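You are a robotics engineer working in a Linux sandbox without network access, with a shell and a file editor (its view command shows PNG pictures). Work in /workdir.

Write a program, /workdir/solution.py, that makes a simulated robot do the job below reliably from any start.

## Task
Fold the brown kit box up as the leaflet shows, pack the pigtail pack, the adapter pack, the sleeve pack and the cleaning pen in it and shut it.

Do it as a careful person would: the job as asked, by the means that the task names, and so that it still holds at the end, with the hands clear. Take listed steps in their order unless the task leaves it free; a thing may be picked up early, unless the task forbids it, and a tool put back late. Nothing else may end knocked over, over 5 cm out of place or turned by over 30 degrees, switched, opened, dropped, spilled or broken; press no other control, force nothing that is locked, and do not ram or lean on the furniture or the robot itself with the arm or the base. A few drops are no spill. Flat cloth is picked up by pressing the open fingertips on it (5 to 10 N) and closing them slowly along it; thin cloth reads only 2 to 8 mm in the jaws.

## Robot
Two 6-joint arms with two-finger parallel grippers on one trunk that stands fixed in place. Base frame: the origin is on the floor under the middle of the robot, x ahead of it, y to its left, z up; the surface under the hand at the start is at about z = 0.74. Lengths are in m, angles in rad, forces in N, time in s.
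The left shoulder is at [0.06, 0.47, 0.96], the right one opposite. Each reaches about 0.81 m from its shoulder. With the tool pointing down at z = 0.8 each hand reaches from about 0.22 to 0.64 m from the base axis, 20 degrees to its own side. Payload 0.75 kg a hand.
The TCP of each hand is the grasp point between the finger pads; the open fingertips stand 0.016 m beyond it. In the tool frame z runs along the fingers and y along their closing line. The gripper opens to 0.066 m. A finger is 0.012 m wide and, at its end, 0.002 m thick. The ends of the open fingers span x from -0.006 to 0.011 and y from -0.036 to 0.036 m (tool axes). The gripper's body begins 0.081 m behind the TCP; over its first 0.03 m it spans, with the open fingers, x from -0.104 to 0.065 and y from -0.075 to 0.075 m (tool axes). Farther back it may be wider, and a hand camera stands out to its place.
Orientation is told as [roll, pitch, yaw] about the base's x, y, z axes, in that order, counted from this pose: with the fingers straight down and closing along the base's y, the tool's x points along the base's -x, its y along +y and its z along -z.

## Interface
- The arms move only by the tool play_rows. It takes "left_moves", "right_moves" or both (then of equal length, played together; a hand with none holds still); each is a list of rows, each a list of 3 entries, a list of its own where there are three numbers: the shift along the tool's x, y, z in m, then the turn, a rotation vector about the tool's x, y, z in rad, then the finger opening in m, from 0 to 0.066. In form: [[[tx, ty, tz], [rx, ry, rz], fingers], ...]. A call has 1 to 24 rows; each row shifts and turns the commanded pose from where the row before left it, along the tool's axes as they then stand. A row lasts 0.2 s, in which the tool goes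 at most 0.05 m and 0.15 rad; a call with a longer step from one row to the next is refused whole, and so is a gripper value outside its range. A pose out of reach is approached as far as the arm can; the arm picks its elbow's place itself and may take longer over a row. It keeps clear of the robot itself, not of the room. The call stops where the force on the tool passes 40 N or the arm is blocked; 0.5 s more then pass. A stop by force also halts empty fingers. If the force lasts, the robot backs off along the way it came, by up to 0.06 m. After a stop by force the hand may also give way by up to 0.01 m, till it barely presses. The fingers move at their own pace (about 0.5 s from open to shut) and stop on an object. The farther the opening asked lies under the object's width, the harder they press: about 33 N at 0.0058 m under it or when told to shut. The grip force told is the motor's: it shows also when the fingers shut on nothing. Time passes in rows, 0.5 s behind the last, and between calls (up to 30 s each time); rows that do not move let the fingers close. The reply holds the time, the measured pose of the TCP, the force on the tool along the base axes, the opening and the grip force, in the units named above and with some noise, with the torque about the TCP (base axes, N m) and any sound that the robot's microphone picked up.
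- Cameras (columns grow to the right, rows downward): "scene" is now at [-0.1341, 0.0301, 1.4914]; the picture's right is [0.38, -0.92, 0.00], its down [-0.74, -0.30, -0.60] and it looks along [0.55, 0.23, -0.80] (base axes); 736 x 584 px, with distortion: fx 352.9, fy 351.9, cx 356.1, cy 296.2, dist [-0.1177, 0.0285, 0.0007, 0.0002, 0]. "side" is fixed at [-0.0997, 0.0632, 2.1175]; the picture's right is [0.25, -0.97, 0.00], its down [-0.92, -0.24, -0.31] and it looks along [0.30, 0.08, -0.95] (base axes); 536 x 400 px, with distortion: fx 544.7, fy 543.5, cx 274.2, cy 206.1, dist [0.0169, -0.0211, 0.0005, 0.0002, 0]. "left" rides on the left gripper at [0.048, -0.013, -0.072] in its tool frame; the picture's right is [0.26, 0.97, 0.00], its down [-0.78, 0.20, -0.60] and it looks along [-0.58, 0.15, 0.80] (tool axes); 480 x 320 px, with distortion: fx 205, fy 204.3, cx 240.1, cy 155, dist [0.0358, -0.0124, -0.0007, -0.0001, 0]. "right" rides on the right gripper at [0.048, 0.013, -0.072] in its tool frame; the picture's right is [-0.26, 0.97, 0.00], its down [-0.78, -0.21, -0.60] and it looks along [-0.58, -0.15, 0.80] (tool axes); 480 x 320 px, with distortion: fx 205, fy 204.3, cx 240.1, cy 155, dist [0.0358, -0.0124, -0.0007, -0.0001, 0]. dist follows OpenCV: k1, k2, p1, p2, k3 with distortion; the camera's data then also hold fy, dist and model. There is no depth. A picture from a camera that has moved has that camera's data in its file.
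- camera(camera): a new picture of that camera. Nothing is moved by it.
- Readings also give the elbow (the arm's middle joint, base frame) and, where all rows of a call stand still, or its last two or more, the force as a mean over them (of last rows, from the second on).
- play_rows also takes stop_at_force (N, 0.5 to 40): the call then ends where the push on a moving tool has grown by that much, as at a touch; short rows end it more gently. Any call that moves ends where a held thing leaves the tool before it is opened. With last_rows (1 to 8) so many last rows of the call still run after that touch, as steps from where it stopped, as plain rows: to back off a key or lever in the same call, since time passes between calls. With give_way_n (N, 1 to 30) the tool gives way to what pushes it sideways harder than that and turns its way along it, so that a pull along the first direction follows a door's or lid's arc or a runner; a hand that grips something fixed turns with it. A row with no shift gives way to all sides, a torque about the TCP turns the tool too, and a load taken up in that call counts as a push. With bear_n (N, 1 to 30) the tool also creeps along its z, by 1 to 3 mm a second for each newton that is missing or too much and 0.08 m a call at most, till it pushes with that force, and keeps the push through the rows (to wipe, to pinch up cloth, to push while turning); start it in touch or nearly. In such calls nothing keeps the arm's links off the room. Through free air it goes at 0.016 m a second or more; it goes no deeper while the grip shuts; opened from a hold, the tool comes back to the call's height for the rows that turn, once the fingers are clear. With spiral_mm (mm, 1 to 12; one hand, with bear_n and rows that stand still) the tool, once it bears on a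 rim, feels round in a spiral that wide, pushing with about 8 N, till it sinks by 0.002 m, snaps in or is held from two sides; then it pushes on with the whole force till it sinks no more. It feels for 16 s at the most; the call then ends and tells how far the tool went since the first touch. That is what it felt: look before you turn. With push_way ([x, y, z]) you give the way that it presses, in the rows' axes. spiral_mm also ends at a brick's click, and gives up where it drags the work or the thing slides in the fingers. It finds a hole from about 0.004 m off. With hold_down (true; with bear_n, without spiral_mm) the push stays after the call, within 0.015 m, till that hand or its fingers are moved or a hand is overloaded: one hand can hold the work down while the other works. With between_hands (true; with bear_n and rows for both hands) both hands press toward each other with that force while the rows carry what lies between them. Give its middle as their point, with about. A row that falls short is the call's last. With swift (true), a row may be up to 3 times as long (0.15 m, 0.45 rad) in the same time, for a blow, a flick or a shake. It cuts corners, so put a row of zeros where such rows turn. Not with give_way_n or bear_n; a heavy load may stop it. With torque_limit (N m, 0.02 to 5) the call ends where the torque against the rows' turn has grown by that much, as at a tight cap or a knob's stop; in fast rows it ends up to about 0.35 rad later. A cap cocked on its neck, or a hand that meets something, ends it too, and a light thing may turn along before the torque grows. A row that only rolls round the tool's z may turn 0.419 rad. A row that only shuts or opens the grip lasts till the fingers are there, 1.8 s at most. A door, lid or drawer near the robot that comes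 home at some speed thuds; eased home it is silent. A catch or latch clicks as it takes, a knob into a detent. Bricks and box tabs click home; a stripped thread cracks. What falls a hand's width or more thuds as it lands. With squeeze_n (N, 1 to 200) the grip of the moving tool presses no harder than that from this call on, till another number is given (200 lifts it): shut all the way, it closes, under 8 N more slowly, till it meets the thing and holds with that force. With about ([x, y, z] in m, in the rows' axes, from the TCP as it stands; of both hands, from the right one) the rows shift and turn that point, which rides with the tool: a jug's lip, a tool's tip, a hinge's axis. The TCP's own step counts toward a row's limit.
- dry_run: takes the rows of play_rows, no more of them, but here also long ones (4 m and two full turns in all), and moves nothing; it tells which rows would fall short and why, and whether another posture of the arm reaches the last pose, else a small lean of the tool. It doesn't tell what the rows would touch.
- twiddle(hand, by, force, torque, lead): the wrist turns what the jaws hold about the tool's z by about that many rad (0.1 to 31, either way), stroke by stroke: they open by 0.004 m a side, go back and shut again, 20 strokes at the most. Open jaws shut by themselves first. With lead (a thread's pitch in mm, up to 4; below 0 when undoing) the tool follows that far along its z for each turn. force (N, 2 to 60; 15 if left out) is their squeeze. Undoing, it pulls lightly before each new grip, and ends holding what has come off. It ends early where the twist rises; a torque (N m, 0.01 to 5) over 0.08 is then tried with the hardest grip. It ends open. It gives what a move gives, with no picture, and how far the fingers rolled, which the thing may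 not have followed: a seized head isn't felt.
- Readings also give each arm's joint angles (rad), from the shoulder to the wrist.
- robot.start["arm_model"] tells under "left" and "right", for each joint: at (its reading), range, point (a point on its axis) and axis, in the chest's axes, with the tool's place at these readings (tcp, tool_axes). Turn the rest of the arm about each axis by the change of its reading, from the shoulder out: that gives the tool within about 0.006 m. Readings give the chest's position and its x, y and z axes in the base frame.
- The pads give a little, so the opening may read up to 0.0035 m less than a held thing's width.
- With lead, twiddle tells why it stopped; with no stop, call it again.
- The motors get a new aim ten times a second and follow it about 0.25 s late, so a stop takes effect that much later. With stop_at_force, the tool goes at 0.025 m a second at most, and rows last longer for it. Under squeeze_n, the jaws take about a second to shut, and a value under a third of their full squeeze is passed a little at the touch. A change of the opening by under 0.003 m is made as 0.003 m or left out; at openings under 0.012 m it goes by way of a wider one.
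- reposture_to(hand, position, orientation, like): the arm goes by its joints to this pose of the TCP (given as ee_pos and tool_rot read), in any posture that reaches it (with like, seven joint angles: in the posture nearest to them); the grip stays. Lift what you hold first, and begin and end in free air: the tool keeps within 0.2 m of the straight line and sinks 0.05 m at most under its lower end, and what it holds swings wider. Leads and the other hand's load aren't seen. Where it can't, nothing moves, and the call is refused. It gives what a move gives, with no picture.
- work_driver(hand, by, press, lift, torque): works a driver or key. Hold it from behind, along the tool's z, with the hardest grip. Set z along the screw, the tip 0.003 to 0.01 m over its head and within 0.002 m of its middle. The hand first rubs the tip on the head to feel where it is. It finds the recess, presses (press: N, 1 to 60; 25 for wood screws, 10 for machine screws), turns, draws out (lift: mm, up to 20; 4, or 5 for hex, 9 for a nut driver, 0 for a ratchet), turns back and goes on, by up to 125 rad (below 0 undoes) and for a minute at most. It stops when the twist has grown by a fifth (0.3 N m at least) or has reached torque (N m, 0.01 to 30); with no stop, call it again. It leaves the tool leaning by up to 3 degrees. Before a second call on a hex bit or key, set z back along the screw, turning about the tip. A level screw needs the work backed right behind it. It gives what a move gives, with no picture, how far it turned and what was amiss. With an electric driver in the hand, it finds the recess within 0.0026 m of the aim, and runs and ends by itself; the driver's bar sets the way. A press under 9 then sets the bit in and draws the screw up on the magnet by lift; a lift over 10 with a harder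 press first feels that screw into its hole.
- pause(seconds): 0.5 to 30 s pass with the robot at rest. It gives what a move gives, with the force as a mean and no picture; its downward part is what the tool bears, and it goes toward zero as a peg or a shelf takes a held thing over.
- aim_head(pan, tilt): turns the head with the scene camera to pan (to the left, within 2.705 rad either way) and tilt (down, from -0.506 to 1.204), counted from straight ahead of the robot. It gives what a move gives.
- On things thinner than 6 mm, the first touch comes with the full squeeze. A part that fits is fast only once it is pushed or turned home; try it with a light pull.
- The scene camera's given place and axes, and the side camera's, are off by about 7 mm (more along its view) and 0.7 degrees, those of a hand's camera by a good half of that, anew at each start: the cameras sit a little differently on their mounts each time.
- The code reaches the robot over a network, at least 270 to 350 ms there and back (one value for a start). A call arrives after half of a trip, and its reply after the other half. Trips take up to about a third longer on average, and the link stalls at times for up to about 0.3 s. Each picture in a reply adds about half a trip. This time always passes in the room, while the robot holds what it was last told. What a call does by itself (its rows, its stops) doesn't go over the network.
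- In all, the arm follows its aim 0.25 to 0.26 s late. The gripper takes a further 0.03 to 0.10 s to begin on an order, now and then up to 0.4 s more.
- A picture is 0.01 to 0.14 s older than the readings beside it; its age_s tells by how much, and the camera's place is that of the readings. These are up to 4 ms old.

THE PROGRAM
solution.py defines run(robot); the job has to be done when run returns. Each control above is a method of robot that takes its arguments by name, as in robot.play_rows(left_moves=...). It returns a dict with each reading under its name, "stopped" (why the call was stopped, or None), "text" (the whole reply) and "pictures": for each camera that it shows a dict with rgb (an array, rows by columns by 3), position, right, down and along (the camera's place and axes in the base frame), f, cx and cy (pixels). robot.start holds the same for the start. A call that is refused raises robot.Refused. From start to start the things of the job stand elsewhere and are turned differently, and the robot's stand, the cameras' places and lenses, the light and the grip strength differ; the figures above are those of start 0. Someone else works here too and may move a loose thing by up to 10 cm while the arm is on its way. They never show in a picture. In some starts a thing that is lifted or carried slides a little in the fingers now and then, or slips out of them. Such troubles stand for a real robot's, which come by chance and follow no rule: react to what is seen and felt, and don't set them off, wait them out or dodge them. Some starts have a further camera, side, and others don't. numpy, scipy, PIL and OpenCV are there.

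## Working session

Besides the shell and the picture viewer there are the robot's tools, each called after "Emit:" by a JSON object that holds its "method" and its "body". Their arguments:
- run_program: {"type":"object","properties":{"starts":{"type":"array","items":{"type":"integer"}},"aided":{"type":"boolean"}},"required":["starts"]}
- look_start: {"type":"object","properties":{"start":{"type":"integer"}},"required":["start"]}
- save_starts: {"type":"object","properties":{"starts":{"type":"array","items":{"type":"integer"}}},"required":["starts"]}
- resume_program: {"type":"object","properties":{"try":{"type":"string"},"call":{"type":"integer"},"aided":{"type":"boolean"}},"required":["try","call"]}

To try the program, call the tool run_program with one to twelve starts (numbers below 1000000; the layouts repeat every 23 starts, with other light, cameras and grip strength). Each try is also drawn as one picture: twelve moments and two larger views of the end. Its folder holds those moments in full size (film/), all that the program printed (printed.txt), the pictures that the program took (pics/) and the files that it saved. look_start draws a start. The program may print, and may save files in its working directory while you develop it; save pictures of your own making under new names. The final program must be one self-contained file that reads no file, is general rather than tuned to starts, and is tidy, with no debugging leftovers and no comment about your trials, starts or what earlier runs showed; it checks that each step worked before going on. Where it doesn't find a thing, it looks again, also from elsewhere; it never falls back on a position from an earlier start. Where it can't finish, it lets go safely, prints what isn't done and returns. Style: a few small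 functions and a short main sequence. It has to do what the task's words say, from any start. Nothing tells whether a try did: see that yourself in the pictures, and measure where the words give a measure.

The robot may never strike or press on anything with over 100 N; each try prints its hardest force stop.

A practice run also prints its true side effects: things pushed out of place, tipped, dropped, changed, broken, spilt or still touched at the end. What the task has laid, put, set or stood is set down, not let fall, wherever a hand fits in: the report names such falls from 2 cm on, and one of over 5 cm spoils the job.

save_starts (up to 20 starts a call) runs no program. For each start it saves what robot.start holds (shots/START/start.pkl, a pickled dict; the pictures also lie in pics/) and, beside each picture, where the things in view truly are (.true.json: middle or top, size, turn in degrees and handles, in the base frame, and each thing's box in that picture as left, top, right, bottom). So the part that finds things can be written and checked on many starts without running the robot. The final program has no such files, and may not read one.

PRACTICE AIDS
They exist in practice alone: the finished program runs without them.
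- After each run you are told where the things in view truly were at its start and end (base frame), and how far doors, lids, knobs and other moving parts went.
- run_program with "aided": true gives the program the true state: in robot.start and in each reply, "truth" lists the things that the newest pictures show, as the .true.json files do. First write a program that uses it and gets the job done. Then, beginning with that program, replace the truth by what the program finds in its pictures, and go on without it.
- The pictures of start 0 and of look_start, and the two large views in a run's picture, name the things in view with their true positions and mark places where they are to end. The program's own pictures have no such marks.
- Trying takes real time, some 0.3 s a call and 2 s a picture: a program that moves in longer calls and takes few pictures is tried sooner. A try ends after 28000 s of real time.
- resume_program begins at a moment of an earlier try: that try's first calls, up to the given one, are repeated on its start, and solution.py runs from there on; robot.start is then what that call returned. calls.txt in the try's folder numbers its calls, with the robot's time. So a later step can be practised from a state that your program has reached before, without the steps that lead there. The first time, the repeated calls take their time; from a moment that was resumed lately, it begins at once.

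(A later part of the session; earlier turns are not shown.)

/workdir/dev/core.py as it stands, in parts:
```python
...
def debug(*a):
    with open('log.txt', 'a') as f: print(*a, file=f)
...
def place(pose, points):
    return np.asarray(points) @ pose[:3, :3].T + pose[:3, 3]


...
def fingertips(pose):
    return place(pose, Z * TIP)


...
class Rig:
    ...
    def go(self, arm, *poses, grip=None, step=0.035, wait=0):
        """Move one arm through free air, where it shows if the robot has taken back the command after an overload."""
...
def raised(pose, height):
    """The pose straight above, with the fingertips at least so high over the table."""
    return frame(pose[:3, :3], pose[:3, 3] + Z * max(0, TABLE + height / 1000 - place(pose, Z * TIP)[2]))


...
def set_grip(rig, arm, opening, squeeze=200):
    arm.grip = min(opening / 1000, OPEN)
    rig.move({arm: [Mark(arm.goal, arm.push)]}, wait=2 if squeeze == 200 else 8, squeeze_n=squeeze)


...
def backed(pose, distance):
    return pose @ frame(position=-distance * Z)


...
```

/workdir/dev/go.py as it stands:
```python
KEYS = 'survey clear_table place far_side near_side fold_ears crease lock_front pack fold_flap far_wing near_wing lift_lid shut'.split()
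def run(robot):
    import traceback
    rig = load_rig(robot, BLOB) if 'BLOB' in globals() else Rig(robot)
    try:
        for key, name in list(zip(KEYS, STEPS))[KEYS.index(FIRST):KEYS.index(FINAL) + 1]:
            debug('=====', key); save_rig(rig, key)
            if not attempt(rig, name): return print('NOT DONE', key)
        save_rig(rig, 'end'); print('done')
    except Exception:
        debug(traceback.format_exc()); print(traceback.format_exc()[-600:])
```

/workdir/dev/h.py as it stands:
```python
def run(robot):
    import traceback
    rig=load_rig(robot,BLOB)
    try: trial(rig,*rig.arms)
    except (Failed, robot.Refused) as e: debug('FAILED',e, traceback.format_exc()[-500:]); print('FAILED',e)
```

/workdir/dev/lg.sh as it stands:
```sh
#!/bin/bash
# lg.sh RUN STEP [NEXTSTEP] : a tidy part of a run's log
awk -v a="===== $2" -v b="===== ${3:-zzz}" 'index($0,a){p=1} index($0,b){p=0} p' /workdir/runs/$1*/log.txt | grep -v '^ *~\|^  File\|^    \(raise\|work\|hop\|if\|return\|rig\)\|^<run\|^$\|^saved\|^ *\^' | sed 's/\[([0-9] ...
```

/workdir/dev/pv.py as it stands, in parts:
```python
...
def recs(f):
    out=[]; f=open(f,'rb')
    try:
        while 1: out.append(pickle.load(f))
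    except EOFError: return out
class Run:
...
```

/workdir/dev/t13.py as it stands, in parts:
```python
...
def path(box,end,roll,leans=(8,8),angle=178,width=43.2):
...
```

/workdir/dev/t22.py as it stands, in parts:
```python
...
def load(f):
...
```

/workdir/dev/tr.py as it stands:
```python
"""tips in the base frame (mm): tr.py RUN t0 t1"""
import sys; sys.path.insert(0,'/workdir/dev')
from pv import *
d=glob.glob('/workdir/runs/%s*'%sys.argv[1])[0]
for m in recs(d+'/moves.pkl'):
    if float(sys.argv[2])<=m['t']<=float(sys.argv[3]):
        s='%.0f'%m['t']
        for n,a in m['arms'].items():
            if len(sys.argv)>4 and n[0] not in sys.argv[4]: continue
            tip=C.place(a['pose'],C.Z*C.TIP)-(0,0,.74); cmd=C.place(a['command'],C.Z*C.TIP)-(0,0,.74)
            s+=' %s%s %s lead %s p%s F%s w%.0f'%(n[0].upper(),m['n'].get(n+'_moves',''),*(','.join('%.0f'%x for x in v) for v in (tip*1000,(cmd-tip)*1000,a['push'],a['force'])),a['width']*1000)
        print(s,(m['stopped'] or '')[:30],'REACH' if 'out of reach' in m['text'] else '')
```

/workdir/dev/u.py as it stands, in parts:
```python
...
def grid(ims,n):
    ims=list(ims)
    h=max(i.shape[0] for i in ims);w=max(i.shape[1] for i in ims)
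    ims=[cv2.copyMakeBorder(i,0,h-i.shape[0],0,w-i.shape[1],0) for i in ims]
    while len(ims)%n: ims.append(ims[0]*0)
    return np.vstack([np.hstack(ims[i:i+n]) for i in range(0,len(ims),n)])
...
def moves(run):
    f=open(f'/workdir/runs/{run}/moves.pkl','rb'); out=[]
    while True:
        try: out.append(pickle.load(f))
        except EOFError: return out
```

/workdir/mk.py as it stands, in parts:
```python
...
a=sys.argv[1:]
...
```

View /workdir/dev/a.png

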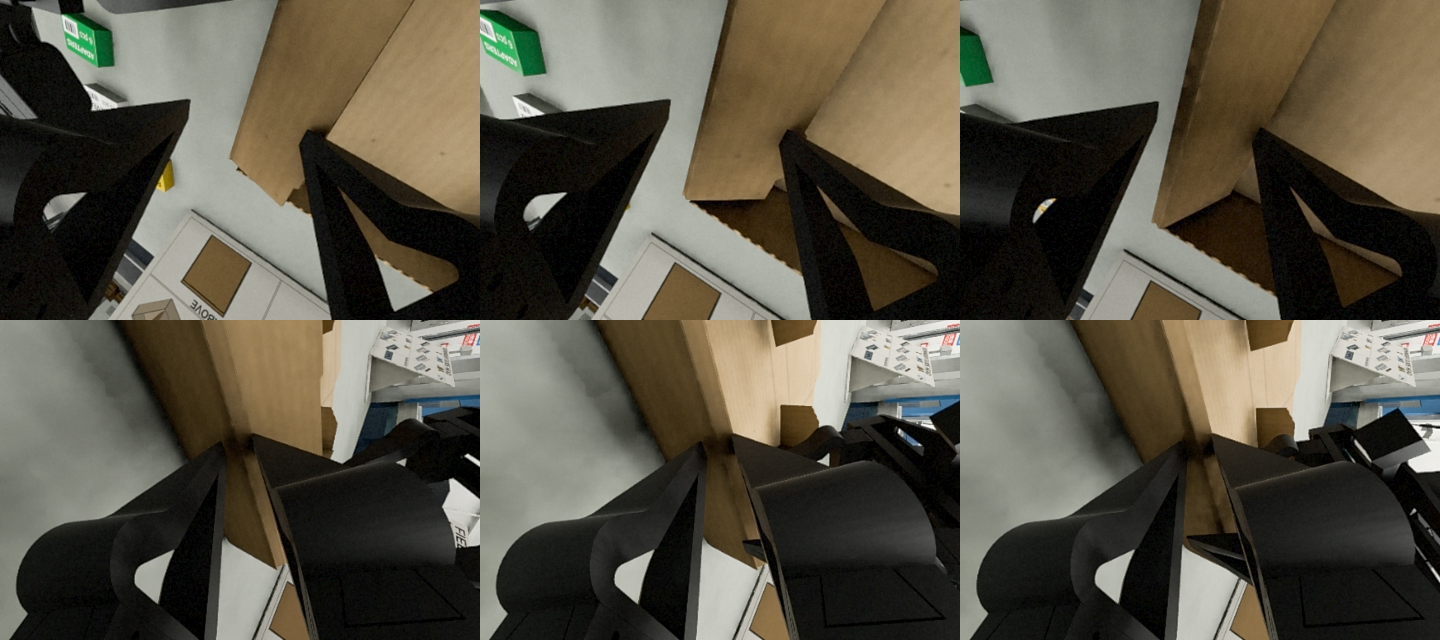

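```bash
cd /workdir; python3 - <<'E'
import sys; sys.path.insert(0,'/workdir/dev')
from pv import *
for m in recs('/workdir/runs/123_start176/moves.pkl'):
    if 681<m['t']<682: print(m['text'][:900])
E
python3 dev/tr.py 123_start176 675 690; python3 dev/tr.py 124_start176 675 700; grep -h ' 64  ' runs/12[0-3]*/log.txt | cut -c1-70 | head -40
```

```text
time_s: 681.4
left_ee_pos: [0.4073, 0.1104, 0.7961]
left_tool_rot: [-0.363, -0.037, -0.136]
left_force: [3.2, -2.9, 3.2]
left_ft_torque: [0.14, -0.01, 0.01]
left_grip_width: 0.0439
left_grip_force: 0.0
left_joint angles: [0.689, 0.611, 0.0, 1.642, 0.45, 0.714, 0.229]
left_elbow: [0.2309, 0.33, 1.1721]
right_ee_pos: [0.335, 0.0915, 0.7978]
right_tool_rot: [0.998, -0.002, 0.014]
right_force: [-0.1, -1.0, 2.7]
right_ft_torque: [0.02, -0.11, 0.03]
right_grip_width: 0.0134
right_grip_force: 1.1
right_joint angles: [0.956, 0.85, 0.0, 1.485, 1.73, 0.524, -0.56]
right_elbow: [0.212, -0.2539, 1.1129]
left joints allow a turn about the tool's z of: [3.142, -2.793]
chest position: [-0.0003, -0.0, 0.9601]
chest axes: [[1.0, 0.0, 0.0002], [0.0, 1.0, 0.0001], [-0.0002, -0.0001, 1.0]]
head pan, tilt: [0.098, 0.951]
stops so far: 2, the hardest at 40 N
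stopped in row 14 (left hand): the force on the too
676 L13 409,120,98 lead -16,-4,-9 p0,0,0 F1,-1,1 w58 R 349,104,50 lead -28,-5,-29 p0,2,-9 F2,-1,13 w15  
678 L1 409,119,90 lead -17,-3,-11 p0,0,0 F1,-0,4 w58 R 349,104,50 lead -28,-5,-29 p0,2,-9 F1,1,13 w15  
681 L14 421,108,46 lead -32,-17,-30 p-0,-3,-3 F3,-3,3 w44 R 357,101,52 lead -35,-3,-31 p0,2,-9 F-0,-1,3 w13 stopped in row 14 (left hand): 
683 L 421,109,46 lead -14,-5,-6 p0,0,0 F4,-4,1 w44 R3 352,102,50 lead -34,-2,-30 p0,2,-9 F1,-2,13 w15  
685 L3 420,109,46 lead -13,-7,-1 p0,0,0 F5,-3,-1 w65 R 352,102,50 lead -34,-2,-30 p0,2,-9 F1,-1,12 w15  
686 L4 418,118,92 lead -6,-6,5 p0,0,0 F0,0,-5 w64 R 352,102,50 lead -34,-2,-30 p0,2,-9 F1,-2,12 w15  
690 L12 258,360,322 lead 3,7,6 p0,0,0 F0,-0,-4 w64 R 352,102,50 lead -34,-2,-30 p0,2,-9 F0,-2,12 w15  
681 L4 409,121,70 lead -20,-3,-16 p0,0,-4 F2,0,9 w57 R 349,104,51 lead -28,-6,-30 p0,2,-9 F1,2,12 w15  
684 L2 409,118,58 lead -17,-6,-11 p-0,-1,-4 F-4,5,8 w58 R 349,105,51 lead -28,-6,-30 p0,2,-9 F2,3,12 w15  
686 L2 409,114,49 lead -19,-8,-12 p-0,-2,-4 F-4,6,11 w58 R 349,105,50 lead -28,-6,-30 p0,2,-9 F2,3,10 w15  
689 L3 408,107,39 lead -19,-9,-11 p-0,-2,-3 F-8,9,12 w58 R 349,105,50 lead -27,-6,-29 p0,2,-9 F1,2,10 w14  
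692 L2 408,105,29 lead -20,-11,-8 p-0,-3,-3 F-5,8,7 w50 R 349,105,50 lead -27,-6,-29 p0,2,-9 F1,1,10 w14  
695 L2 407,103,23 lead -19,-12,-6 p-0,-3,-3 F-4,7,5 w44 R 348,104,49 lead -27,-5,-28 p0,2,-9 F-0,2,10 w14  
 702 64  [17 -4 33] [-24  -4  16] F [-6 -4  5] w44.3 
 516 ear  [101  64  31] [86 64 31] F [-10   9  13] w15.4 
 571 64  [18 -4 32] [-23  -3  15] F [-9 -7  6] w44.7 
 592 64  [18 -3 33] [-23  -2  17] F [-7 -4  7] w44.4 
 576 64  [21 -3 35] [-20  -2  18] F [-7 -7  5] w43.8 
 556 64  [19 -5 31] [-23  -5  14] F [-8 -5  4] w44.9 
1039 64  [17 -6 33] [-24  -6  16] F [-11  -3   4] w44.7 
 709 64  [19 -3 33] [-21  -3  16] F [-7 -5  3] w44.0 
 790 64  [16  0 34] [-25   0  17] F [-9 -5  9] w44.5 
 915 64  [13  0 39] [-29   0  22] F [-12 -12  19] w44.7 
1042 64  [13  7 46] [-31   7  27] F [-13 -12  25] w47.9 
 666 64  [21 -4 33] [-20  -3  16] F [-7 -5  5] w44.4 
 677 64  [20 -2 33] [-21  -1  16] F [-7 -5  5] w44.2 
 668 64  [19 -5 33] [-22  -4  16] F [-7 -4  6] w44.1 
 580 64  [19 -5 32] [-22  -4  15] F [-6 -6  4] w44.7 
 762 64  [20 -5 34] [-21  -4  17] F [-7 -5  6] w44.6 
 578 64  [18 -3 33] [-23  -3  16] F [-7 -6  5] w43.8 
 753 64  [18 -1 37] [-23  -1  20] F [-8 -4 10] w44.4 
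 698 64  [19 -2 32] [-21  -2  15] F [-6 -6  6] w44.2 
 717 64  [18 -3 34] [-23  -2  17] F [-8 -6  5] w44.4 
```

```bash
cd /workdir; W=130 dev/lg.sh 123_start234 clear_table | grep -v '^   \(cle\|ada\|pig\|sle\) ' | awk '/===== fold_ears/{e=1} {if(!e || n++<62) print}' | grep -v 'pressed\|seated\|upright\|at item\|gripped' | cut -c1-130
```

```text
===== clear_table
station 0.345 0.195 [0.285 0.105] 30.0 0.02
station 0.345 0.195 [ 0.34  -0.025] -5.0 -0.006
station 0.399 0.195 [0.384 0.035] 30.0 -0.004
station 0.399 0.195 [0.389 0.035] 30.0 0.009
station 0.345 0.195 [0.285 0.105] 30.0 0.02
station 0.399 0.195 [0.389 0.035] 30.0 0.009
station 0.36 0.19 [0.38 0.  ] 20.0 0.008
items {'cle': array([ 0.447, -0.155, -1.252]), 'ada': array([ 0.547, -0.001,  0.045]), 'pig': array([ 0.599,  0.163, -0.394]), 'sl
   spots cleaning pen [(array([ 0.575, -0.255,  0.785]), np.float64(0.015)), (array([ 0.575, -0.255,  0.   ]), np.float64(0.015))]
   spots adapter pack [(array([ 0.56 , -0.27 ,  0.785]), np.float64(0.016)), (array([ 0.56 , -0.27 ,  1.571]), np.float64(0.015))]
   spots sleeve pack [(array([ 0.575, -0.24 ,  0.785]), np.float64(0.012)), (array([ 0.56, -0.27,  0.  ]), np.float64(0.014))]
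blocking [(np.float64(-0.103), 'cleaning pen'), (np.float64(-0.073), 'adapter pack'), (np.float64(-0.003), 'sleeve pack')] [('clea
located [0.272 0.101] 32.7 {}  
  85 put  [  26 -481    4] [  42 -477    4] F [ 1 -1  4] w17.3 
items {'cle': array([ 0.47 , -0.325, -1.321]), 'ada': array([ 0.546, -0.001,  0.045]), 'pig': array([ 0.599,  0.164, -0.394]), 'sl
   spots adapter pack [(array([ 0.56 , -0.27 ,  2.356]), np.float64(0.014)), (array([ 0.56 , -0.27 ,  0.785]), np.float64(0.016))]
   spots cleaning pen [(array([ 0.575, -0.255,  0.785]), np.float64(0.015)), (array([ 0.575, -0.255,  0.   ]), np.float64(0.015))]
   spots sleeve pack [(array([ 0.575, -0.24 ,  0.785]), np.float64(0.012)), (array([ 0.56, -0.27,  0.  ]), np.float64(0.014))]
blocking [(np.float64(-0.073), 'adapter pack'), (np.float64(-0.015), 'cleaning pen'), (np.float64(-0.003), 'sleeve pack')] [('adap
located [0.273 0.101] 32.7 {}  
 138 put  [  18 -474    5] [  40 -440    5] F [-2  0  4] w41.1 
items {'cle': array([ 0.457, -0.341, -0.444]), 'ada': array([ 0.557, -0.263, -0.025]), 'pig': array([ 0.599,  0.164, -0.414]), 'sl
   spots sleeve pack [(array([ 0.605, -0.195,  2.356]), np.float64(0.005)), (array([ 0.59 , -0.165,  1.571]), np.float64(0.003))]
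blocking [(np.float64(-0.003), 'sleeve pack')] [('sleeve pack', array([ 0.605, -0.195]))]
located [0.272 0.101] 32.7 {}  
 192 put  [ 111 -385    7] [ 140 -404    7] F [1 0 6] w33.9 
items {'cle': array([ 0.465, -0.322, -1.481]), 'ada': array([ 0.557, -0.263, -0.025]), 'pig': array([ 0.599,  0.164, -0.394]), 'sl
   spots cleaning pen [(array([ 0.62 , -0.285,  0.785]), np.float64(0.007)), (array([ 0.62 , -0.3  ,  0.785]), np.float64(0.007))]
blocking [(np.float64(-0.02), 'cleaning pen')] [('cleaning pen', array([ 0.62 , -0.285]))]
items {'cle': array([ 0.456, -0.34 , -0.404]), 'ada': array([ 0.557, -0.263, -0.045]), 'pig': array([ 0.6  ,  0.163, -0.374]), 'sl
blocking [] []
===== place
station 0.345 0.195 [0.285 0.105] 30.0 0.02
station 0.345 0.195 [ 0.34  -0.025] -5.0 -0.006
located [0.273 0.1  ] 32.7 {}  
station 0.345 0.195 [0.285 0.105] 30.0 0.02
station 0.345 0.195 [0.29  0.115] 33.0 0.022
   lag right [-0. -3.  1.] [0.29  0.115] 33.0
located [0.289 0.115] 33.5 {}  
station 0.345 0.195 [0.285 0.105] 30.0 0.02
station 0.345 0.195 [0.265 0.175] 33.0 0.028
   lag right [-0. -2.  0.] [0.265 0.175] 33.0
located [0.262 0.164] 37.1 {}  
station 0.345 0.195 [0.285 0.105] 30.0 0.02
located [0.262 0.164] 37.0 {}  
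   lag right [-2. -0.  0.] [0.285 0.105] 30.0
   lag left [1. 2. 0.] [0.285 0.105] 30.0
located [0.285 0.108] 30.8 {}  
station 0.345 0.195 [0.285 0.105] 30.0 0.02
station 0.345 0.195 [0.29  0.105] 31.0 0.02
===== far_side
station 0.345 0.195 [0.285 0.105] 30.0 0.02
station 0.345 0.195 [ 0.34  -0.025] -5.0 -0.006
station 0.345 0.195 [0.285 0.105] 30.0 0.02
located [0.285 0.108] 30.7 {}  
station 0.345 0.195 [0.285 0.105] 30.0 0.02
station 0.345 0.195 [0.29  0.105] 31.0 0.02
located [0.289 0.11 ] 30.5 {}  
 363 lifted gf 0.1  [ 4 -4 36] [-52  -1  41] F [ 2 -9 -5] w55.9 
located [0.293 0.109] 32.2 {}  
station 0.345 0.195 [0.285 0.115] 32.0 0.022
   lag right [ 2. -0.  2.] [0.285 0.115] 32.0
located [0.283 0.114] 32.2 {}  
station 0.345 0.195 [0.285 0.115] 32.0 0.022
located [0.286 0.116] 32.0 {}  
 407 lifted gf 3.1  [26  2 37] [-31   2  42] F [10 -7 -2] w57.3 
 409 set  [61  0 11] [ 6  0 16] F [0 0 2] w56.0 
located [0.283 0.114] 31.6 {}  
 417 folded gf 1.8  [-28   2  29] [-85   1  37] F [5 2 8] w56.6 
 425 far side  [ 84 208 322] [133 235 321] F [ 3 -5  3] w56.0 
===== near_side
station 0.399 0.195 [0.384 0.035] 30.0 -0.004
station 0.399 0.195 [0.389 0.035] 30.0 0.009
located [0.285 0.113] 31.7 {}  
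station 0.399 0.195 [0.389 0.035] 30.0 0.009
station 0.399 0.195 [0.374 0.055] 32.0 0.009
   STOP 446.9 stopped in row 17 (left hand): the force on the tool passed its limit at 40 N
   lag left [0. 0. 0.] [0.374 0.055] 32.0
located [0.36  0.064] 35.2 {}  
located [0.36  0.064] 35.2 {}  
station 0.399 0.195 [0.389 0.035] 30.0 0.009
located [0.36  0.065] 35.2 {}  
   STOP 474.4 stopped in row 10 (left hand): the force on the tool passed its limit at 40 N
   lag left [0. 0. 0.] [0.389 0.035] 30.0
   lag right [0. 0. 0.] [0.389 0.035] 30.0
located [0.379 0.046] 32.1 {}  
station 0.399 0.195 [0.389 0.035] 30.0 0.009
station 0.399 0.195 [0.374 0.055] 32.0 0.01
   lag left [-1. -1. -2.] [0.374 0.055] 32.0
located [0.376 0.058] 32.7 {}  
station 0.399 0.195 [0.389 0.035] 30.0 0.009
station 0.399 0.195 [0.379 0.055] 33.0 0.014
located [0.375 0.059] 32.8 {}  
 518 lifted gf 8.5  [51  3 21] [-9  1 24] F [18  4 -3] w59.6 
 521 set  [62  3 10] [ 7  2 15] F [-1 -1  2] w55.9 
located [0.375 0.061] 33.3 {}  
 530 folded gf 2.6  [-30   2  31] [-87   1  38] F [14  4  5] w57.1 
 536 near side  [-330 -316  320] [-328 -260  321] F [ 5 -1  2] w56.2 
===== fold_ears
station 0.36 0.195 [0.325 0.095] 33.0 0.014
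station 0.36 0.195 [0.33  0.075] 30.0 0.007
located [0.374 0.061] 34.6 {}  
station 0.36 0.195 [0.33  0.075] 30.0 0.007
located [0.374 0.061] 34.4 {}  
   lag right [ 0. -1. -0.] [0.33  0.075] 30.0
   lag left [-1.  1. -1.] [0.33  0.075] 30.0
located [0.338 0.074] 29.8 {}  
station 0.36 0.195 [0.33  0.075] 30.0 0.007
   lag right [ 1. -1.  0.] [0.33  0.075] 30.0
located [0.333 0.075] 29.1 {}  
station 0.36 0.195 [0.33  0.075] 30.0 0.007
station 0.36 0.195 [0.34  0.065] 29.0 0.006
   lag right [-1.  0.  1.] [0.34  0.065] 29.0
located [0.344 0.064] 28.7 {}  
station 0.36 0.195 [0.33  0.075] 30.0 0.007
station 0.36 0.195 [0.34  0.065] 29.0 0.006
located [0.344 0.064] 28.6 {}  
 626 ear  [-114  -67   36] [-68 -74  37] F [ -2 -16  -3] w46.9 
station 0.36 0.195 [0.295 0.095] 29.0 0.039
station 0.36 0.195 [0.3   0.095] 30.0 0.038
located [0.344 0.064] 28.6 {}  
station 0.36 0.195 [0.3   0.095] 30.0 0.038
station 0.36 0.195 [0.295 0.095] 29.0 0.039
   lag right [ 1. -2. -0.] [0.295 0.095] 29.0
located [0.318 0.091] 27.3 {}  
located [0.319 0.091] 27.5 {}  
station 0.36 0.195 [0.3   0.095] 30.0 0.038
station 0.36 0.195 [0.285 0.095] 28.0 0.044
   lag right [ 1. -2. -0.] [0.285 0.095] 28.0
located [0.31  0.095] 25.8 {}  
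located [0.311 0.095] 26.1 {}  
station 0.36 0.195 [0.285 0.085] 25.0 0.033
station 0.36 0.195 [0.29  0.085] 26.0 0.031
   lag right [ 1. -2.  0.] [0.29  0.085] 26.0
located [0.306 0.087] 23.5 {}  
located [0.306 0.087] 23.5 {}  
station 0.36 0.195 [0.285 0.085] 25.0 0.033
station 0.36 0.195 [0.29  0.075] 24.0 0.02
   lag right [-1. -0.  1.] [0.29  0.075] 24.0
located [0.306 0.076] 20.9 {}  
located [0.306 0.076] 20.9 {}  
station 0.36 0.195 [0.28  0.075] 21.0 0.022
FAILED fold the ears in the box could not be slid 
station 0.36 0.195 [0.355 0.025] 21.0 -0.021
station 0.36 0.195 [0.33  0.075] 30.0 0.007
located [0.307 0.076] 21.1 {}  
station 0.36 0.195 [0.33  0.075] 30.0 0.007
located [0.307 0.076] 20.9 {}  
```

View /workdir/runs/123_start234/film.png

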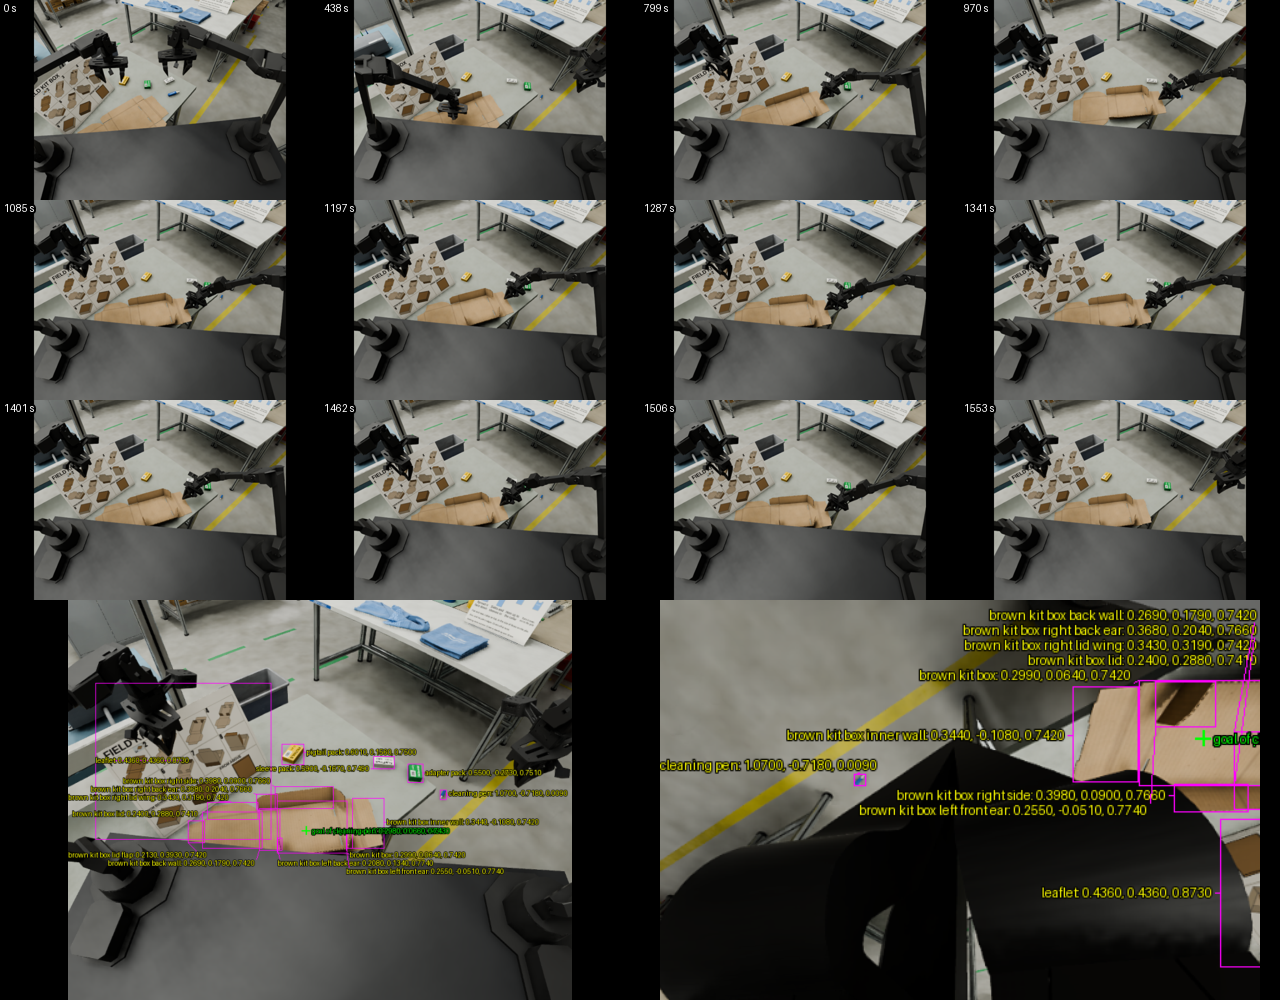

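```bash
cd /workdir; for f in runs/1[12][0-9]_*/log.txt; do awk -v f=$(echo $f | cut -c6-17) '/===== place/{exit} /^blocking/{s=$0; sub(/^blocking \[[^]]*\] /,"",s); want=(s ~ /^\[\(.cleaning/); t=substr(s,26,16)} /^ *[0-9]+ put/{if(want){p=$0; put=1}} /^items/{if(put){print f, t, "->", substr($0,22,24), substr(p,10,60); put=0}}' $f; done | head -40; grep -n 'cle ' runs/123_start234/log.txt | head -6; python3 dev/tr.py 123_start234 60 95 r
```

```text
111_start76/  0.365, -0.135]) ->  0.36 , -0.137, -0.025]) [0.398 0.134 4] [ -60 -274    6] [ -59 -257    6] F [1 0 2] 
111_start79/  0.425, -0.15 ]) ->  0.417, -0.154, -1.571]) [0.395 0.222 4] [  -6 -373    6] [  11 -375    6] F [0 0 3] 
111_start82/  0.335, -0.15 ]) ->  0.363, -0.1  ,  0.015]) [0.249 0.192 -2] [ 125 -303    8] [ 125 -285    8] F [1 0 2]
111_start84/  0.515, -0.15 ]) ->  0.513, -0.151, -1.631]) [0.378 0.188 29] [ -45 -365    6] [ -60 -357    6] F [0 1 3]
111_start86/  0.425, -0.105]) ->  0.482, -0.152, -1.531]) [0.394 0.193 7] [  33 -353    7] [  51 -356    6] F [1 0 2] 
111_start89/  0.38 , -0.135]) ->  0.376, -0.121,  0.025]) [0.302 0.184 17] [ -20 -326    6] [ -15 -310    6] F [-1  0 
112_start107  0.515, -0.15 ]) ->  0.511, -0.152, -1.551]) [0.378 0.188 29] [ -44 -368    4] [ -60 -359    5] F [-1  0 
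112_start99/  0.365, -0.135]) ->  0.357, -0.137,  0.065]) [0.398 0.134 4] [ -63 -272    5] [ -61 -255    5] F [2 0 2] 
113_start107  0.515, -0.15 ]) ->  0.51 , -0.152, -1.671]) [0.378 0.188 29] [ -46 -368    4] [ -62 -360    4] F [-1  0 
113_start99/  0.365, -0.135]) ->  0.362, -0.137,  0.045]) [0.398 0.134 4] [ -63 -273    5] [ -62 -255    5] F [1 1 3] 
114_start135  0.38 , -0.135]) ->  0.377, -0.121,  0.045]) [0.302 0.184 17] [ -21 -324    6] [ -16 -308    6] F [-1  0 
115_start125  0.425, -0.15 ]) ->  0.424, -0.145, -1.571]) [0.396 0.222 4] [  10 -373    5] [  -8 -371    6] F [1 1 3] 
115_start128  0.335, -0.165]) ->  0.377, -0.089, -0.005]) [0.249 0.192 -2] [ 145 -286    7] [ 144 -269    7] F [1 2 4]
116_start132  0.38 , -0.105]) ->  0.352, -0.133,  0.833]) [0.394 0.193 7] [ -82 -331    7] [ -93 -318    7] F [0 0 3] 
118_start145  0.365, -0.135]) ->  0.356, -0.136,  0.005]) [0.398 0.134 4] [ -63 -273    6] [ -62 -255    6] F [1 1 2] 
118_start148  0.425, -0.15 ]) ->  0.416, -0.146,  1.591]) [0.395 0.222 4] [  -8 -374    5] [   9 -376    5] F [1 1 3] 
118_start151  0.335, -0.15 ]) ->  0.365, -0.104, -0.065]) [0.249 0.192 -2] [ 127 -302    5] [ 126 -285    5] F [2 2 3]
119_start142 0.62 , 0.045])), ->  0.623,  0.056, -0.693]) [0.272 0.097 32] [ 262 -211    8] [ 279 -207    8] F [-2  9 
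121_start153  0.365, -0.225]) ->  0.311, -0.2  , -0.813]) [0.378 0.188 29] [-249 -295    7] [-266 -300    7] F [-4  0 
121_start155  0.365, -0.135]) ->  0.297, -0.163, -0.793]) [0.394 0.193 7] [-130 -343    6] [-144 -354    6] F [0 0 2] 
121_start158  0.515, -0.135]) ->  0.509, -0.169, -0.793]) [0.302 0.184 17] [  90 -403    6] [ 106 -395    6] F [-6 -1 
121_start161  0.26, -0.15]))] ->  0.532, -0.145, -0.773]) [0.378 0.220 -21] [ 280 -288    3] [ 287 -272    3] F [2 1 4
121_start165  0.545, -0.255]) ->  0.543, -0.247,  0.773]) [0.272 0.097 32] [  38 -456    4] [  35 -439    5] F [2 0 3]
121_start188  0.545, -0.255]) ->  0.545, -0.248,  0.813]) [0.272 0.097 32] [  39 -454    6] [  36 -438    6] F [ 0 -1 
122_start168  0.365, -0.15 ]) ->  0.357, -0.151,  0.045])  [ -67 -287    5] [ -65 -270    5] F [2 1 2] w17.4 
122_start171  0.425, -0.15 ]) ->  0.42 , -0.144, -1.471])  [  10 -375    6] [  -7 -374    5] F [0 0 2] w17.5 
122_start172  0.32, -0.15]))] ->  0.32 , -0.153,  0.045])  [ -17 -291    5] [ -20 -274    5] F [0 1 3] w17.3 
122_start174  0.335, -0.21 ]) ->  0.376, -0.235,  0.015])  [ 147 -435    6] [ 146 -417    6] F [2 0 7] w17.5 
122_start211  0.545, -0.255]) ->  0.546, -0.249,  0.753])  [  40 -455    6] [  36 -438    6] F [2 0 2] w17.4 
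123_start176  0.38 , -0.225]) ->  0.31 , -0.197, -0.813])  [-251 -295    5] [-267 -300    5] F [1 1 3] w17.4 
123_start178  0.365, -0.135]) ->  0.363, -0.132,  0.753])  [ -70 -331    6] [ -81 -317    6] F [1 1 2] w17.3 
123_start181  0.455, -0.135]) ->  0.522, -0.15 , -0.793])  [ 107 -396    5] [ 123 -388    5] F [3 0 4] w17.4 
123_start184  0.53 , -0.105]) ->  0.551, -0.164, -0.773])  [ 302 -296    5] [ 309 -281    5] F [2 0 2] w17.4 
123_start185  0.305, -0.18 ]) ->  0.299, -0.175, -1.611])  [ -18 -334    5] [ -35 -338    5] F [0 2 4] w17.5 
123_start234  0.575, -0.255]) ->  0.47 , -0.325, -1.321])  [  26 -481    4] [  42 -477    4] F [ 1 -1  4] w17.3 
22:   cle [(0.72, array([ 0.447, -0.155, -1.252]))]
31:   cle [(0.61, array([ 0.447, -0.155, -1.321]))]
39:   cle [(0.25, array([ 0.47 , -0.325, -1.321])), (0.0, array([ 0.47 , -0.304, -0.434]))]
43:   cle []
47:   cle []
51:   cle []
66 R1 265,-360,327 lead -3,-1,-1 p0,0,0 F0,1,-3 w66  
70 R14 446,-154,112 lead -0,-1,-2 p0,0,0 F-7,-5,2 w38  
71 R2 447,-153,82 lead -4,-4,-5 p0,0,0 F1,1,3 w38  
75 R8 445,-153,6 lead -4,-6,-4 p0,0,0 F2,1,3 w38  
78 R9 445,-154,5 lead -4,-5,-3 p0,0,0 F-0,1,5 w17  
81 R11 560,-285,83 lead -1,-3,2 p0,0,0 F-10,-3,-0 w17  
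85 R8 560,-284,4 lead -4,-5,-2 p0,0,0 F2,0,4 w17  
87 R3 560,-284,4 lead -5,-6,-2 p0,0,0 F7,2,-1 w26  
89 R5 560,-284,90 lead 4,-3,17 p0,0,0 F1,0,-4 w26  
92 R12 259,-357,321 lead -5,-4,-3 p0,0,0 F4,1,2 w26  
```

```bash
cd /workdir/dev; python3 - <<'E'
from pv import *
from u import grid
r=Run('123_start234'); print([(t,os.path.basename(p)) for t,p in r.pics if 40<t<135])
ims=[]
for t,p in [x for x in r.pics if 55<x[0]<100][:4]:
    im=cv2.imread(p)
    if 'scene' in p: im=cv2.resize(im[200:420,330:660],(480,320),interpolation=cv2.INTER_CUBIC)
    cv2.putText(im,'%.0f'%t,(4,14),0,.5,(0,255,255)); ims.append(im)
cv2.imwrite('a.png',grid(ims,2))
E
```

```text
[(41.8, '031_right.png'), (45.3, '033_right.png'), (49.6, '036_right.png'), (53.9, '038_scene.png'), (59.3, '041_scene.png'), (60.3, '042_scene.png'), (62.1, '043_scene.png'), (71.6, '048_right.png'), (81.8, '053_scene.png'), (92.1, '059_scene.png'), (99.0, '062_right.png'), (102.3, '064_right.png'), (106.3, '067_right.png'), (109.9, '069_right.png'), (113.2, '072_right.png'), (123.9, '077_right.png'), (134.8, '082_scene.png')]
```

View /workdir/dev/a.png

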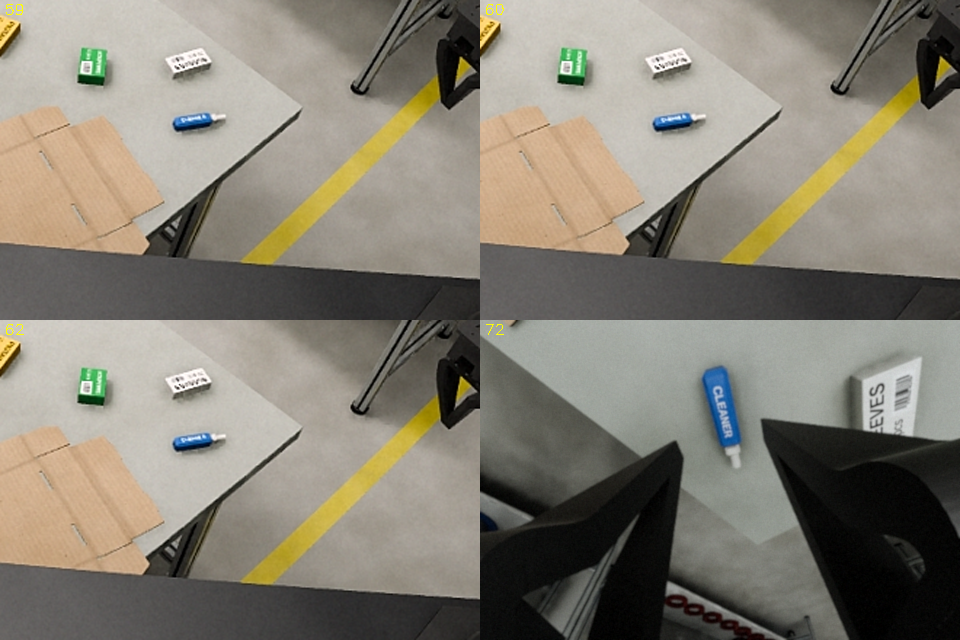

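```bash
cd /workdir; cat > dev/e10.py <<'E'
def trial(rig,L,R):
    def pen(tag):
        r=rig.robot.camera(camera='right'); rig.robot.camera(camera='scene')
        debug(tag,[(t['name'][:3],np.round(t['centre'],3),t['yaw'],t['tilt']) for t in r.get('truth') or [] if 'pen' in t['name']],fingertips(R.pose),R.width)
    pen('down')
    set_grip(rig,R,26); pen('open')
    rig.go(R,backed(R.goal,0.025),step=0.02); pen('backed')
    rig.go(R,raised(R.goal,90),step=0.02); pen('up')
E
./mk.py dev/e10.py 123_start234 85.6; grep -n ' 8[0-9]\.[0-9] s\| 9[0-3]\.[0-9] s' runs/123_start234/calls.txt; python3 - <<'E'
import sys; sys.path.insert(0,'/workdir/dev')
from pv import *
for m in recs('/workdir/runs/123_start234/moves.pkl'):
    if 84<m['t']<93: print(m['t'],[l for l in m['text'].split('\n') if 'heard' in l or 'sound' in l or 'thud' in l], m['arms']['right']['width'])
r=pickle.load(open('/workdir/runs/123_start234/place.pkl','rb'))['rest']; e=r['edges']
print(np.round([[np.degrees(np.arctan2(a[1],a[0])),a[3],a[3]-a[:3]@(0.56,-0.284,.74)] for a in e],3))
E
```

```text
123_start234 ['44 84.7 s play_rows']
42:42 81.4 s play_rows
43:43 81.8 s camera
44:44 84.7 s play_rows
45:45 86.7 s play_rows
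46:46 88.6 s play_rows
47:47 91.8 s play_rows
48:48 92.1 s camera
84.7 [] 0.0173
86.7 ['heard: thud, thud'] 0.0263
88.6 [] 0.0263
91.8 [] 0.0263
[[-137.5     -0.142    0.079]
 [-136.      -0.129    0.076]
 [-136.      -0.125    0.08 ]
 [-136.      -0.117    0.088]
 [-134.5     -0.121    0.069]
 [-134.5     -0.117    0.073]
 [-134.5     -0.113    0.077]
 [-134.5     -0.109    0.081]
 [-134.5     -0.105    0.085]
 [-134.5     -0.101    0.089]
 [-133.      -0.108    0.066]
 [-133.      -0.104    0.07 ]
 [-133.      -0.1      0.074]
 [-133.      -0.096    0.078]
 [-133.      -0.092    0.082]
 [-133.      -0.088    0.086]
 [-131.5     -0.095    0.064]
 [-131.5     -0.091    0.068]
 [-131.5     -0.079    0.08 ]
 [-130.      -0.066    0.077]
 [ -49.       0.723    0.142]
 [ -47.5      0.739    0.151]
 [ -46.       0.742    0.148]
 [ -46.       0.746    0.152]
 [ -43.       0.763    0.16 ]
 [ -41.5      0.77     0.162]
 [ -90.       1.       0.716]]
```

Emit:
{"method": "resume_program", "body": {"try": "123_start234", "call": 44, "aided": true}}

```text
start 234: the program ran to its end; ended at 93 s after 11 calls; force stops 0; side effects: kit cleaner on the floor; picture: runs/125_start234/film.png
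truly, at the start (base frame, m): brown kit box middle [0.272, 0.097, 0.741], turned 32.0 degrees; pigtail pack middle [0.601, 0.156, 0.75], turned 158.0 degrees; brown kit box inside top [0.271, 0.099, 0.743], turned 32.0 degrees; adapter pack middle [0.544, -0.006, 0.751], turned 178.0 degrees; sleeve pack middle [0.568, -0.161, 0.749], turned 116.0 degrees; cleaning pen middle [0.45, -0.175, 0.749], turned -73.0 degrees; brown kit box right side middle [0.372, 0.16, 0.741], turned to 0.0 degrees (shut 90.0, open 0.0); brown kit box right back ear middle [0.309, 0.259, 0.741], turned to 0.0 degrees (shut 90.0, open 0.0); brown kit box inner wall middle [0.366, -0.053, 0.741], turned to -0.0 degrees (shut 90.0, open 0.0); brown kit box back wall middle [0.209, 0.197, 0.741], turned to -0.0 degrees (shut 90.0, open 0.0); brown kit box right front ear middle [0.434, 0.06, 0.741], turned to -0.0 degrees (shut 90.0, open 0.0); brown kit box wall top middle [0.35, -0.028, 0.741], turned to -0.0 degrees (shut 90.0, open 0.0); brown kit box front wall middle [0.335, -0.003, 0.741], turned to -0.0 degrees (shut 90.0, open 0.0); brown kit box left front ear middle [0.234, -0.065, 0.741], turned to -0.0 degrees (shut 90.0, open 0.0); brown kit box left side middle [0.172, 0.034, 0.741], turned to 0.0 degrees (shut 90.0, open 0.0); leaflet middle [0.424, 0.419, 0.873], turned -36.0 degrees
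truly, at the end (base frame, m): brown kit box middle [0.272, 0.097, 0.741], turned 32.0 degrees; pigtail pack middle [0.601, 0.156, 0.75], turned 158.0 degrees; brown kit box inside top [0.271, 0.099, 0.743], turned 32.0 degrees; adapter pack middle [0.544, -0.006, 0.751], turned 178.0 degrees; sleeve pack middle [0.568, -0.161, 0.749], turned 116.0 degrees; cleaning pen middle [0.95, -0.526, 0.009], turned 47.0 degrees; leaflet middle [0.424, 0.419, 0.873], turned -36.0 degrees; brown kit box inner wall middle [0.366, -0.053, 0.741], turned to -0.0 degrees (shut 90.0, open 0.0); brown kit box right lid wing middle [0.238, 0.353, 0.741], turned to 0.0 degrees (shut 90.0, open 0.0); brown kit box wall top middle [0.35, -0.028, 0.741], turned to -0.0 degrees (shut 90.0, open 0.0); brown kit box right back ear middle [0.309, 0.259, 0.741], turned to 0.0 degrees (shut 90.0, open 0.0); brown kit box lid middle [0.149, 0.293, 0.741], turned to 0.0 degrees (shut 90.0, open 0.0); brown kit box front wall middle [0.335, -0.003, 0.741], turned to -0.0 degrees (shut 90.0, open 0.0); brown kit box lid flap middle [0.091, 0.385, 0.741], turned to 0.0 degrees (shut 90.0, open 0.0); brown kit box right front ear middle [0.434, 0.06, 0.741], turned to -0.0 degrees (shut 90.0, open 0.0); brown kit box back wall middle [0.209, 0.197, 0.741], turned to -0.0 degrees (shut 90.0, open 0.0)
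truly, parts that move: brown kit box right side turns from 90 (shut) to 0 (open) degrees: 0 at the start, 0 to 0 on the way, 0 at the end; brown kit box right back ear turns from 90 (shut) to 0 (open) degrees: 0 at the start, 0 to 0 on the way, 0 at the end; brown kit box inner wall turns from 90 (shut) to 0 (open) degrees: -0 at the start, -0 to -0 on the way, -0 at the end; brown kit box back wall turns from 90 (shut) to 0 (open) degrees: -0 at the start, -0 to -0 on the way, -0 at the end; brown kit box right front ear turns from 90 (shut) to 0 (open) degrees: -0 at the start, -0 to -0 on the way, -0 at the end; brown kit box wall top turns from 90 (shut) to 0 (open) degrees: -0 at the start, -0 to -0 on the way, -0 at the end; brown kit box front wall turns from 90 (shut) to 0 (open) degrees: -0 at the start, -0 to -0 on the way, -0 at the end; brown kit box left front ear turns from 90 (shut) to 0 (open) degrees: -0 at the start, -0 to -0 on the way, -0 at the end
```

```bash
cd /workdir; cut -c1-200 runs/125_start234/log.txt; cd dev; python3 - <<'E'
import glob,cv2,numpy as np,os
from u import grid
ps=sorted(glob.glob('/workdir/runs/125_start234/pics/*.png'))
R=[p for p in ps if 'right' in p][-4:]
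ims=[np.clip(255*(cv2.imread(p)/255)**.7,0,255).astype(np.uint8) for p in R[:2]]
cv2.imwrite('a.png',grid(ims,2))
E
```

```text
down [('cle', array([ 0.571, -0.301,  0.749]), -46.0, 1)] [ 0.5598 -0.284   0.7444] 0.0173
open [('cle', array([ 0.954, -0.524,  0.016]), 36.0, 110)] [ 0.5604 -0.2839  0.744 ] 0.0263
backed [('cle', array([ 0.95 , -0.526,  0.009]), 47.0, 90)] [ 0.5598 -0.2837  0.7701] 0.0263
up [('cle', array([ 0.95 , -0.526,  0.009]), 47.0, 90)] [ 0.5596 -0.2831  0.8313] 0.0263
```

View /workdir/dev/a.png

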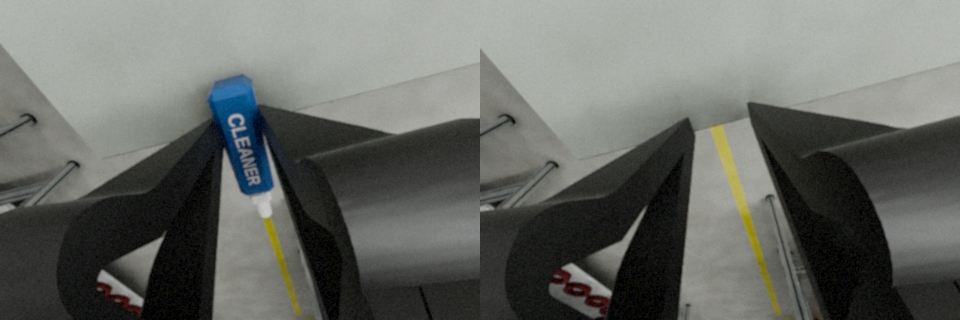

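```bash
cd /workdir; cat dev/edges.py; cat src/50_survey.py; cat src/30_view.py
```

```text
from pv import *
def heads():
    out={}
    for d in sorted(glob.glob('/workdir/runs/11[0-9]_start*')):
        s=int(d.split('start')[1])
        try: h=pickle.load(open(d+'/survey.pkl','rb'))[0]
        except Exception: continue
        out[s]=C.View(h,h['pose'])
    p='/workdir/shots/4/pics/000_scene.png'; pic=json.load(open(p[:-4]+'.json')); pic['rgb']=cv2.imread(p)[...,::-1].copy(); out[4]=C.View(pic,C.camera_pose(pic))
    return out
def top(v):
    x,y=np.meshgrid(np.arange(.75,0.15,-.003),np.arange(.35,-.55,-.003),indexing='ij')
    px=v.project(np.stack([x,y,x*0+.74],-1)).astype(np.float32); return cv2.remap(v.rgb[...,::-1].copy(),px[...,0],px[...,1],cv2.INTER_LINEAR)
def pix(p): return (int((.35-p[1])/.003),int((.75-p[0])/.003))
if __name__=='__main__':
    H=heads(); one={s%23:(s,v) for s,v in H.items()}; print(len(H),sorted(one)); ims=[]
    for k in sorted(one):
        im=top(one[k][1]); cv2.rectangle(im,pix((.28,-.2)),pix((.465,-.02)),(0,0,255),1); cv2.putText(im,str(k),(4,18),0,.6,(0,255,0),2); ims.append(im)
    ims+=[ims[0]*0]*(-len(ims)%6); cv2.imwrite('a.png',np.vstack([np.hstack(ims[k:k+6]) for k in range(0,len(ims),6)]))


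# ---------------------------------------------------------------- survey

def parked(arm):
    side = 1 if arm.name == "left" else -1
    return frame(tool(-30 * side), (0.26, 0.36 * side, 1.08))


def park(rig):
    for arm in rig.arms:
        arm.grip = OPEN
    rig.move({arm: [parked(arm)] for arm in rig.arms})


def survey_poses(arm, box):
    """Tool poses from which a hand sees much of the blank."""
    x = np.clip(box[0, 3], 0.33, 0.38)
    if arm.name == "left":
        y = np.clip(box[1, 3], 0.1, 0.22)
        spots = [(-0.06, 0.1, 0.93, 0, 10, 180), (-0.07, -0.04, 0.87, 0, 0, 0), (0, 0.04, 0.85, -80, 0, 0),
                 (0.01, -0.02, 0.85, -100, 15, 180), (0, -0.03, 0.88, 20, 25, -90), (0.02, -0.06, 0.86, 75, 20, -60)]
    else:
        y = np.clip(box[1, 3], 0.0, 0.14)
        spots = [(-0.06, -0.12, 0.93, 20, 10, 120), (-0.07, -0.09, 0.87, 0, 15, 70), (0, -0.2, 0.86, 80, 5, 90),
                 (0, -0.14, 0.83, 100, 25, 70), (0.01, -0.1, 0.87, 40, 25, 110), (0.01, -0.08, 0.86, -60, 30, 65)]
    return [frame(tool(*spot[3:]), (x + spot[0], y + spot[1], spot[2])) for spot in spots]


def find_blank(rig):
    """Look for the blank, the leaflet and the table's edges, if need be with the head turned elsewhere."""
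    for pan, tilt in ((0.1, 0.95), (0.35, 0.85), (-0.15, 1.05)):
        rig.note(rig.robot.aim_head(pan=pan, tilt=tilt))
        with suppress(Failed):
            locate(rig, turns=range(-70, 71, 2))
            view = rig.look()
            rig.leaflet = find_leaflet(view)
            rig.edges = find_edges(rig, view)
            return view
    raise Failed("the blank or the leaflet was not found")


def survey(rig):
    """Find the blank and calibrate both arms on it; it has to lie still meanwhile."""
    park(rig)
    for _ in range(3):
        head, views = find_blank(rig), []
        for arm in rig.arms:
            for pose in survey_poses(arm, rig.box):
                rig.go(arm, pose, wait=1)
                views.append(rig.look(arm))
                arm.learn()
            rig.go(arm, frame(tool(), parked(arm)[:3, 3] * (1, 0.7, 0.95)), parked(arm))
        keep("survey", (head, views, rig.box, rig.arms))
        if locate(rig) < 0.003 and calibrate(rig, head, views):
            return find_blank(rig)
    raise Failed("the arms could not be calibrated")


# ---------------------------------------------------------------- pictures

def camera_pose(picture):
    axes = np.transpose([picture["right"], picture["down"], picture["along"]])
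    return frame(turn(turn_of(axes)), picture["position"])


def sample(image, pixels, outside=0.0):
    return map_coordinates(image, [pixels[..., 1], pixels[..., 0]], order=1, cval=outside)


class View:
    """A picture, its camera's pose, how brown each pixel is and where the black robot hides the view."""

    def __init__(self, picture, pose, arm=None):
        self.rgb, self.pose, self.arm = picture["rgb"], pose, arm
        self.q = arm.q if arm else None
        self.focus = np.array([picture["f"], picture["fy"]])
        self.centre = np.array([picture["cx"], picture["cy"]])
        self.dist = np.array(picture["dist"], float)
        self.colour = cv2.GaussianBlur(self.rgb.astype(np.float32), (0, 0), 0.7)
        red, _, blue = self.colour.transpose(2, 0, 1)
        self.brown = (red - blue) / (red + blue + 12)
        self.red = np.ascontiguousarray(red)
        light = self.colour.max(2)
        dark = ((light < np.where(self.near_platform(), 0.72, 0.4) * np.percentile(light, 85)) & (self.brown < 0.2) | (light < 22)).astype(np.uint8)
        dark = cv2.morphologyEx(dark, cv2.MORPH_OPEN, np.ones((5, 5), np.uint8))
        self.hidden = cv2.dilate(dark, np.ones((5, 5), np.uint8)).astype(np.float32)

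    def near_platform(self):
        """The pixels of a head picture in which the robot's grey platform may hide the table."""
        rows, columns = np.indices(self.brown.shape)
        edge = self.project(np.array([(0.25, y, TABLE) for y in np.linspace(0.8, -0.7, 30)]))
        return self.arm is None and rows > np.interp(columns, *edge.T)

    def project(self, points, pose=None):
        pose = self.pose if pose is None else pose
        local = (points - pose[:3, 3]) @ pose[:3, :3]
        flat = local[..., :2] / np.maximum(local[..., 2:], 1e-3)
        r2 = np.minimum((flat ** 2).sum(-1, keepdims=True), 3)
        tangential = 2 * flat * (flat @ self.dist[[3, 2]])[..., None] + r2 * self.dist[[3, 2]]
        return (flat * (1 + self.dist[0] * r2 + self.dist[1] * r2 ** 2) + tangential) * self.focus + self.centre


def peak(response, offsets, least):
    """For each row of responses: whether it has a clear peak, and at which offset."""
    k = np.clip(response.argmax(1), 1, len(offsets) - 2)
    before, top, after = (response[np.arange(len(k)), k + i] for i in (-1, 0, 1))
    finer = np.clip((before - after) / np.minimum(2 * (before - 2 * top + after), -1e-6), -1, 1)
    clear = (top > least) & (np.minimum(before, after) > 0) & (top >= np.maximum(before, after))
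    return clear, offsets[k] + finer * (offsets[1] - offsets[0])
```

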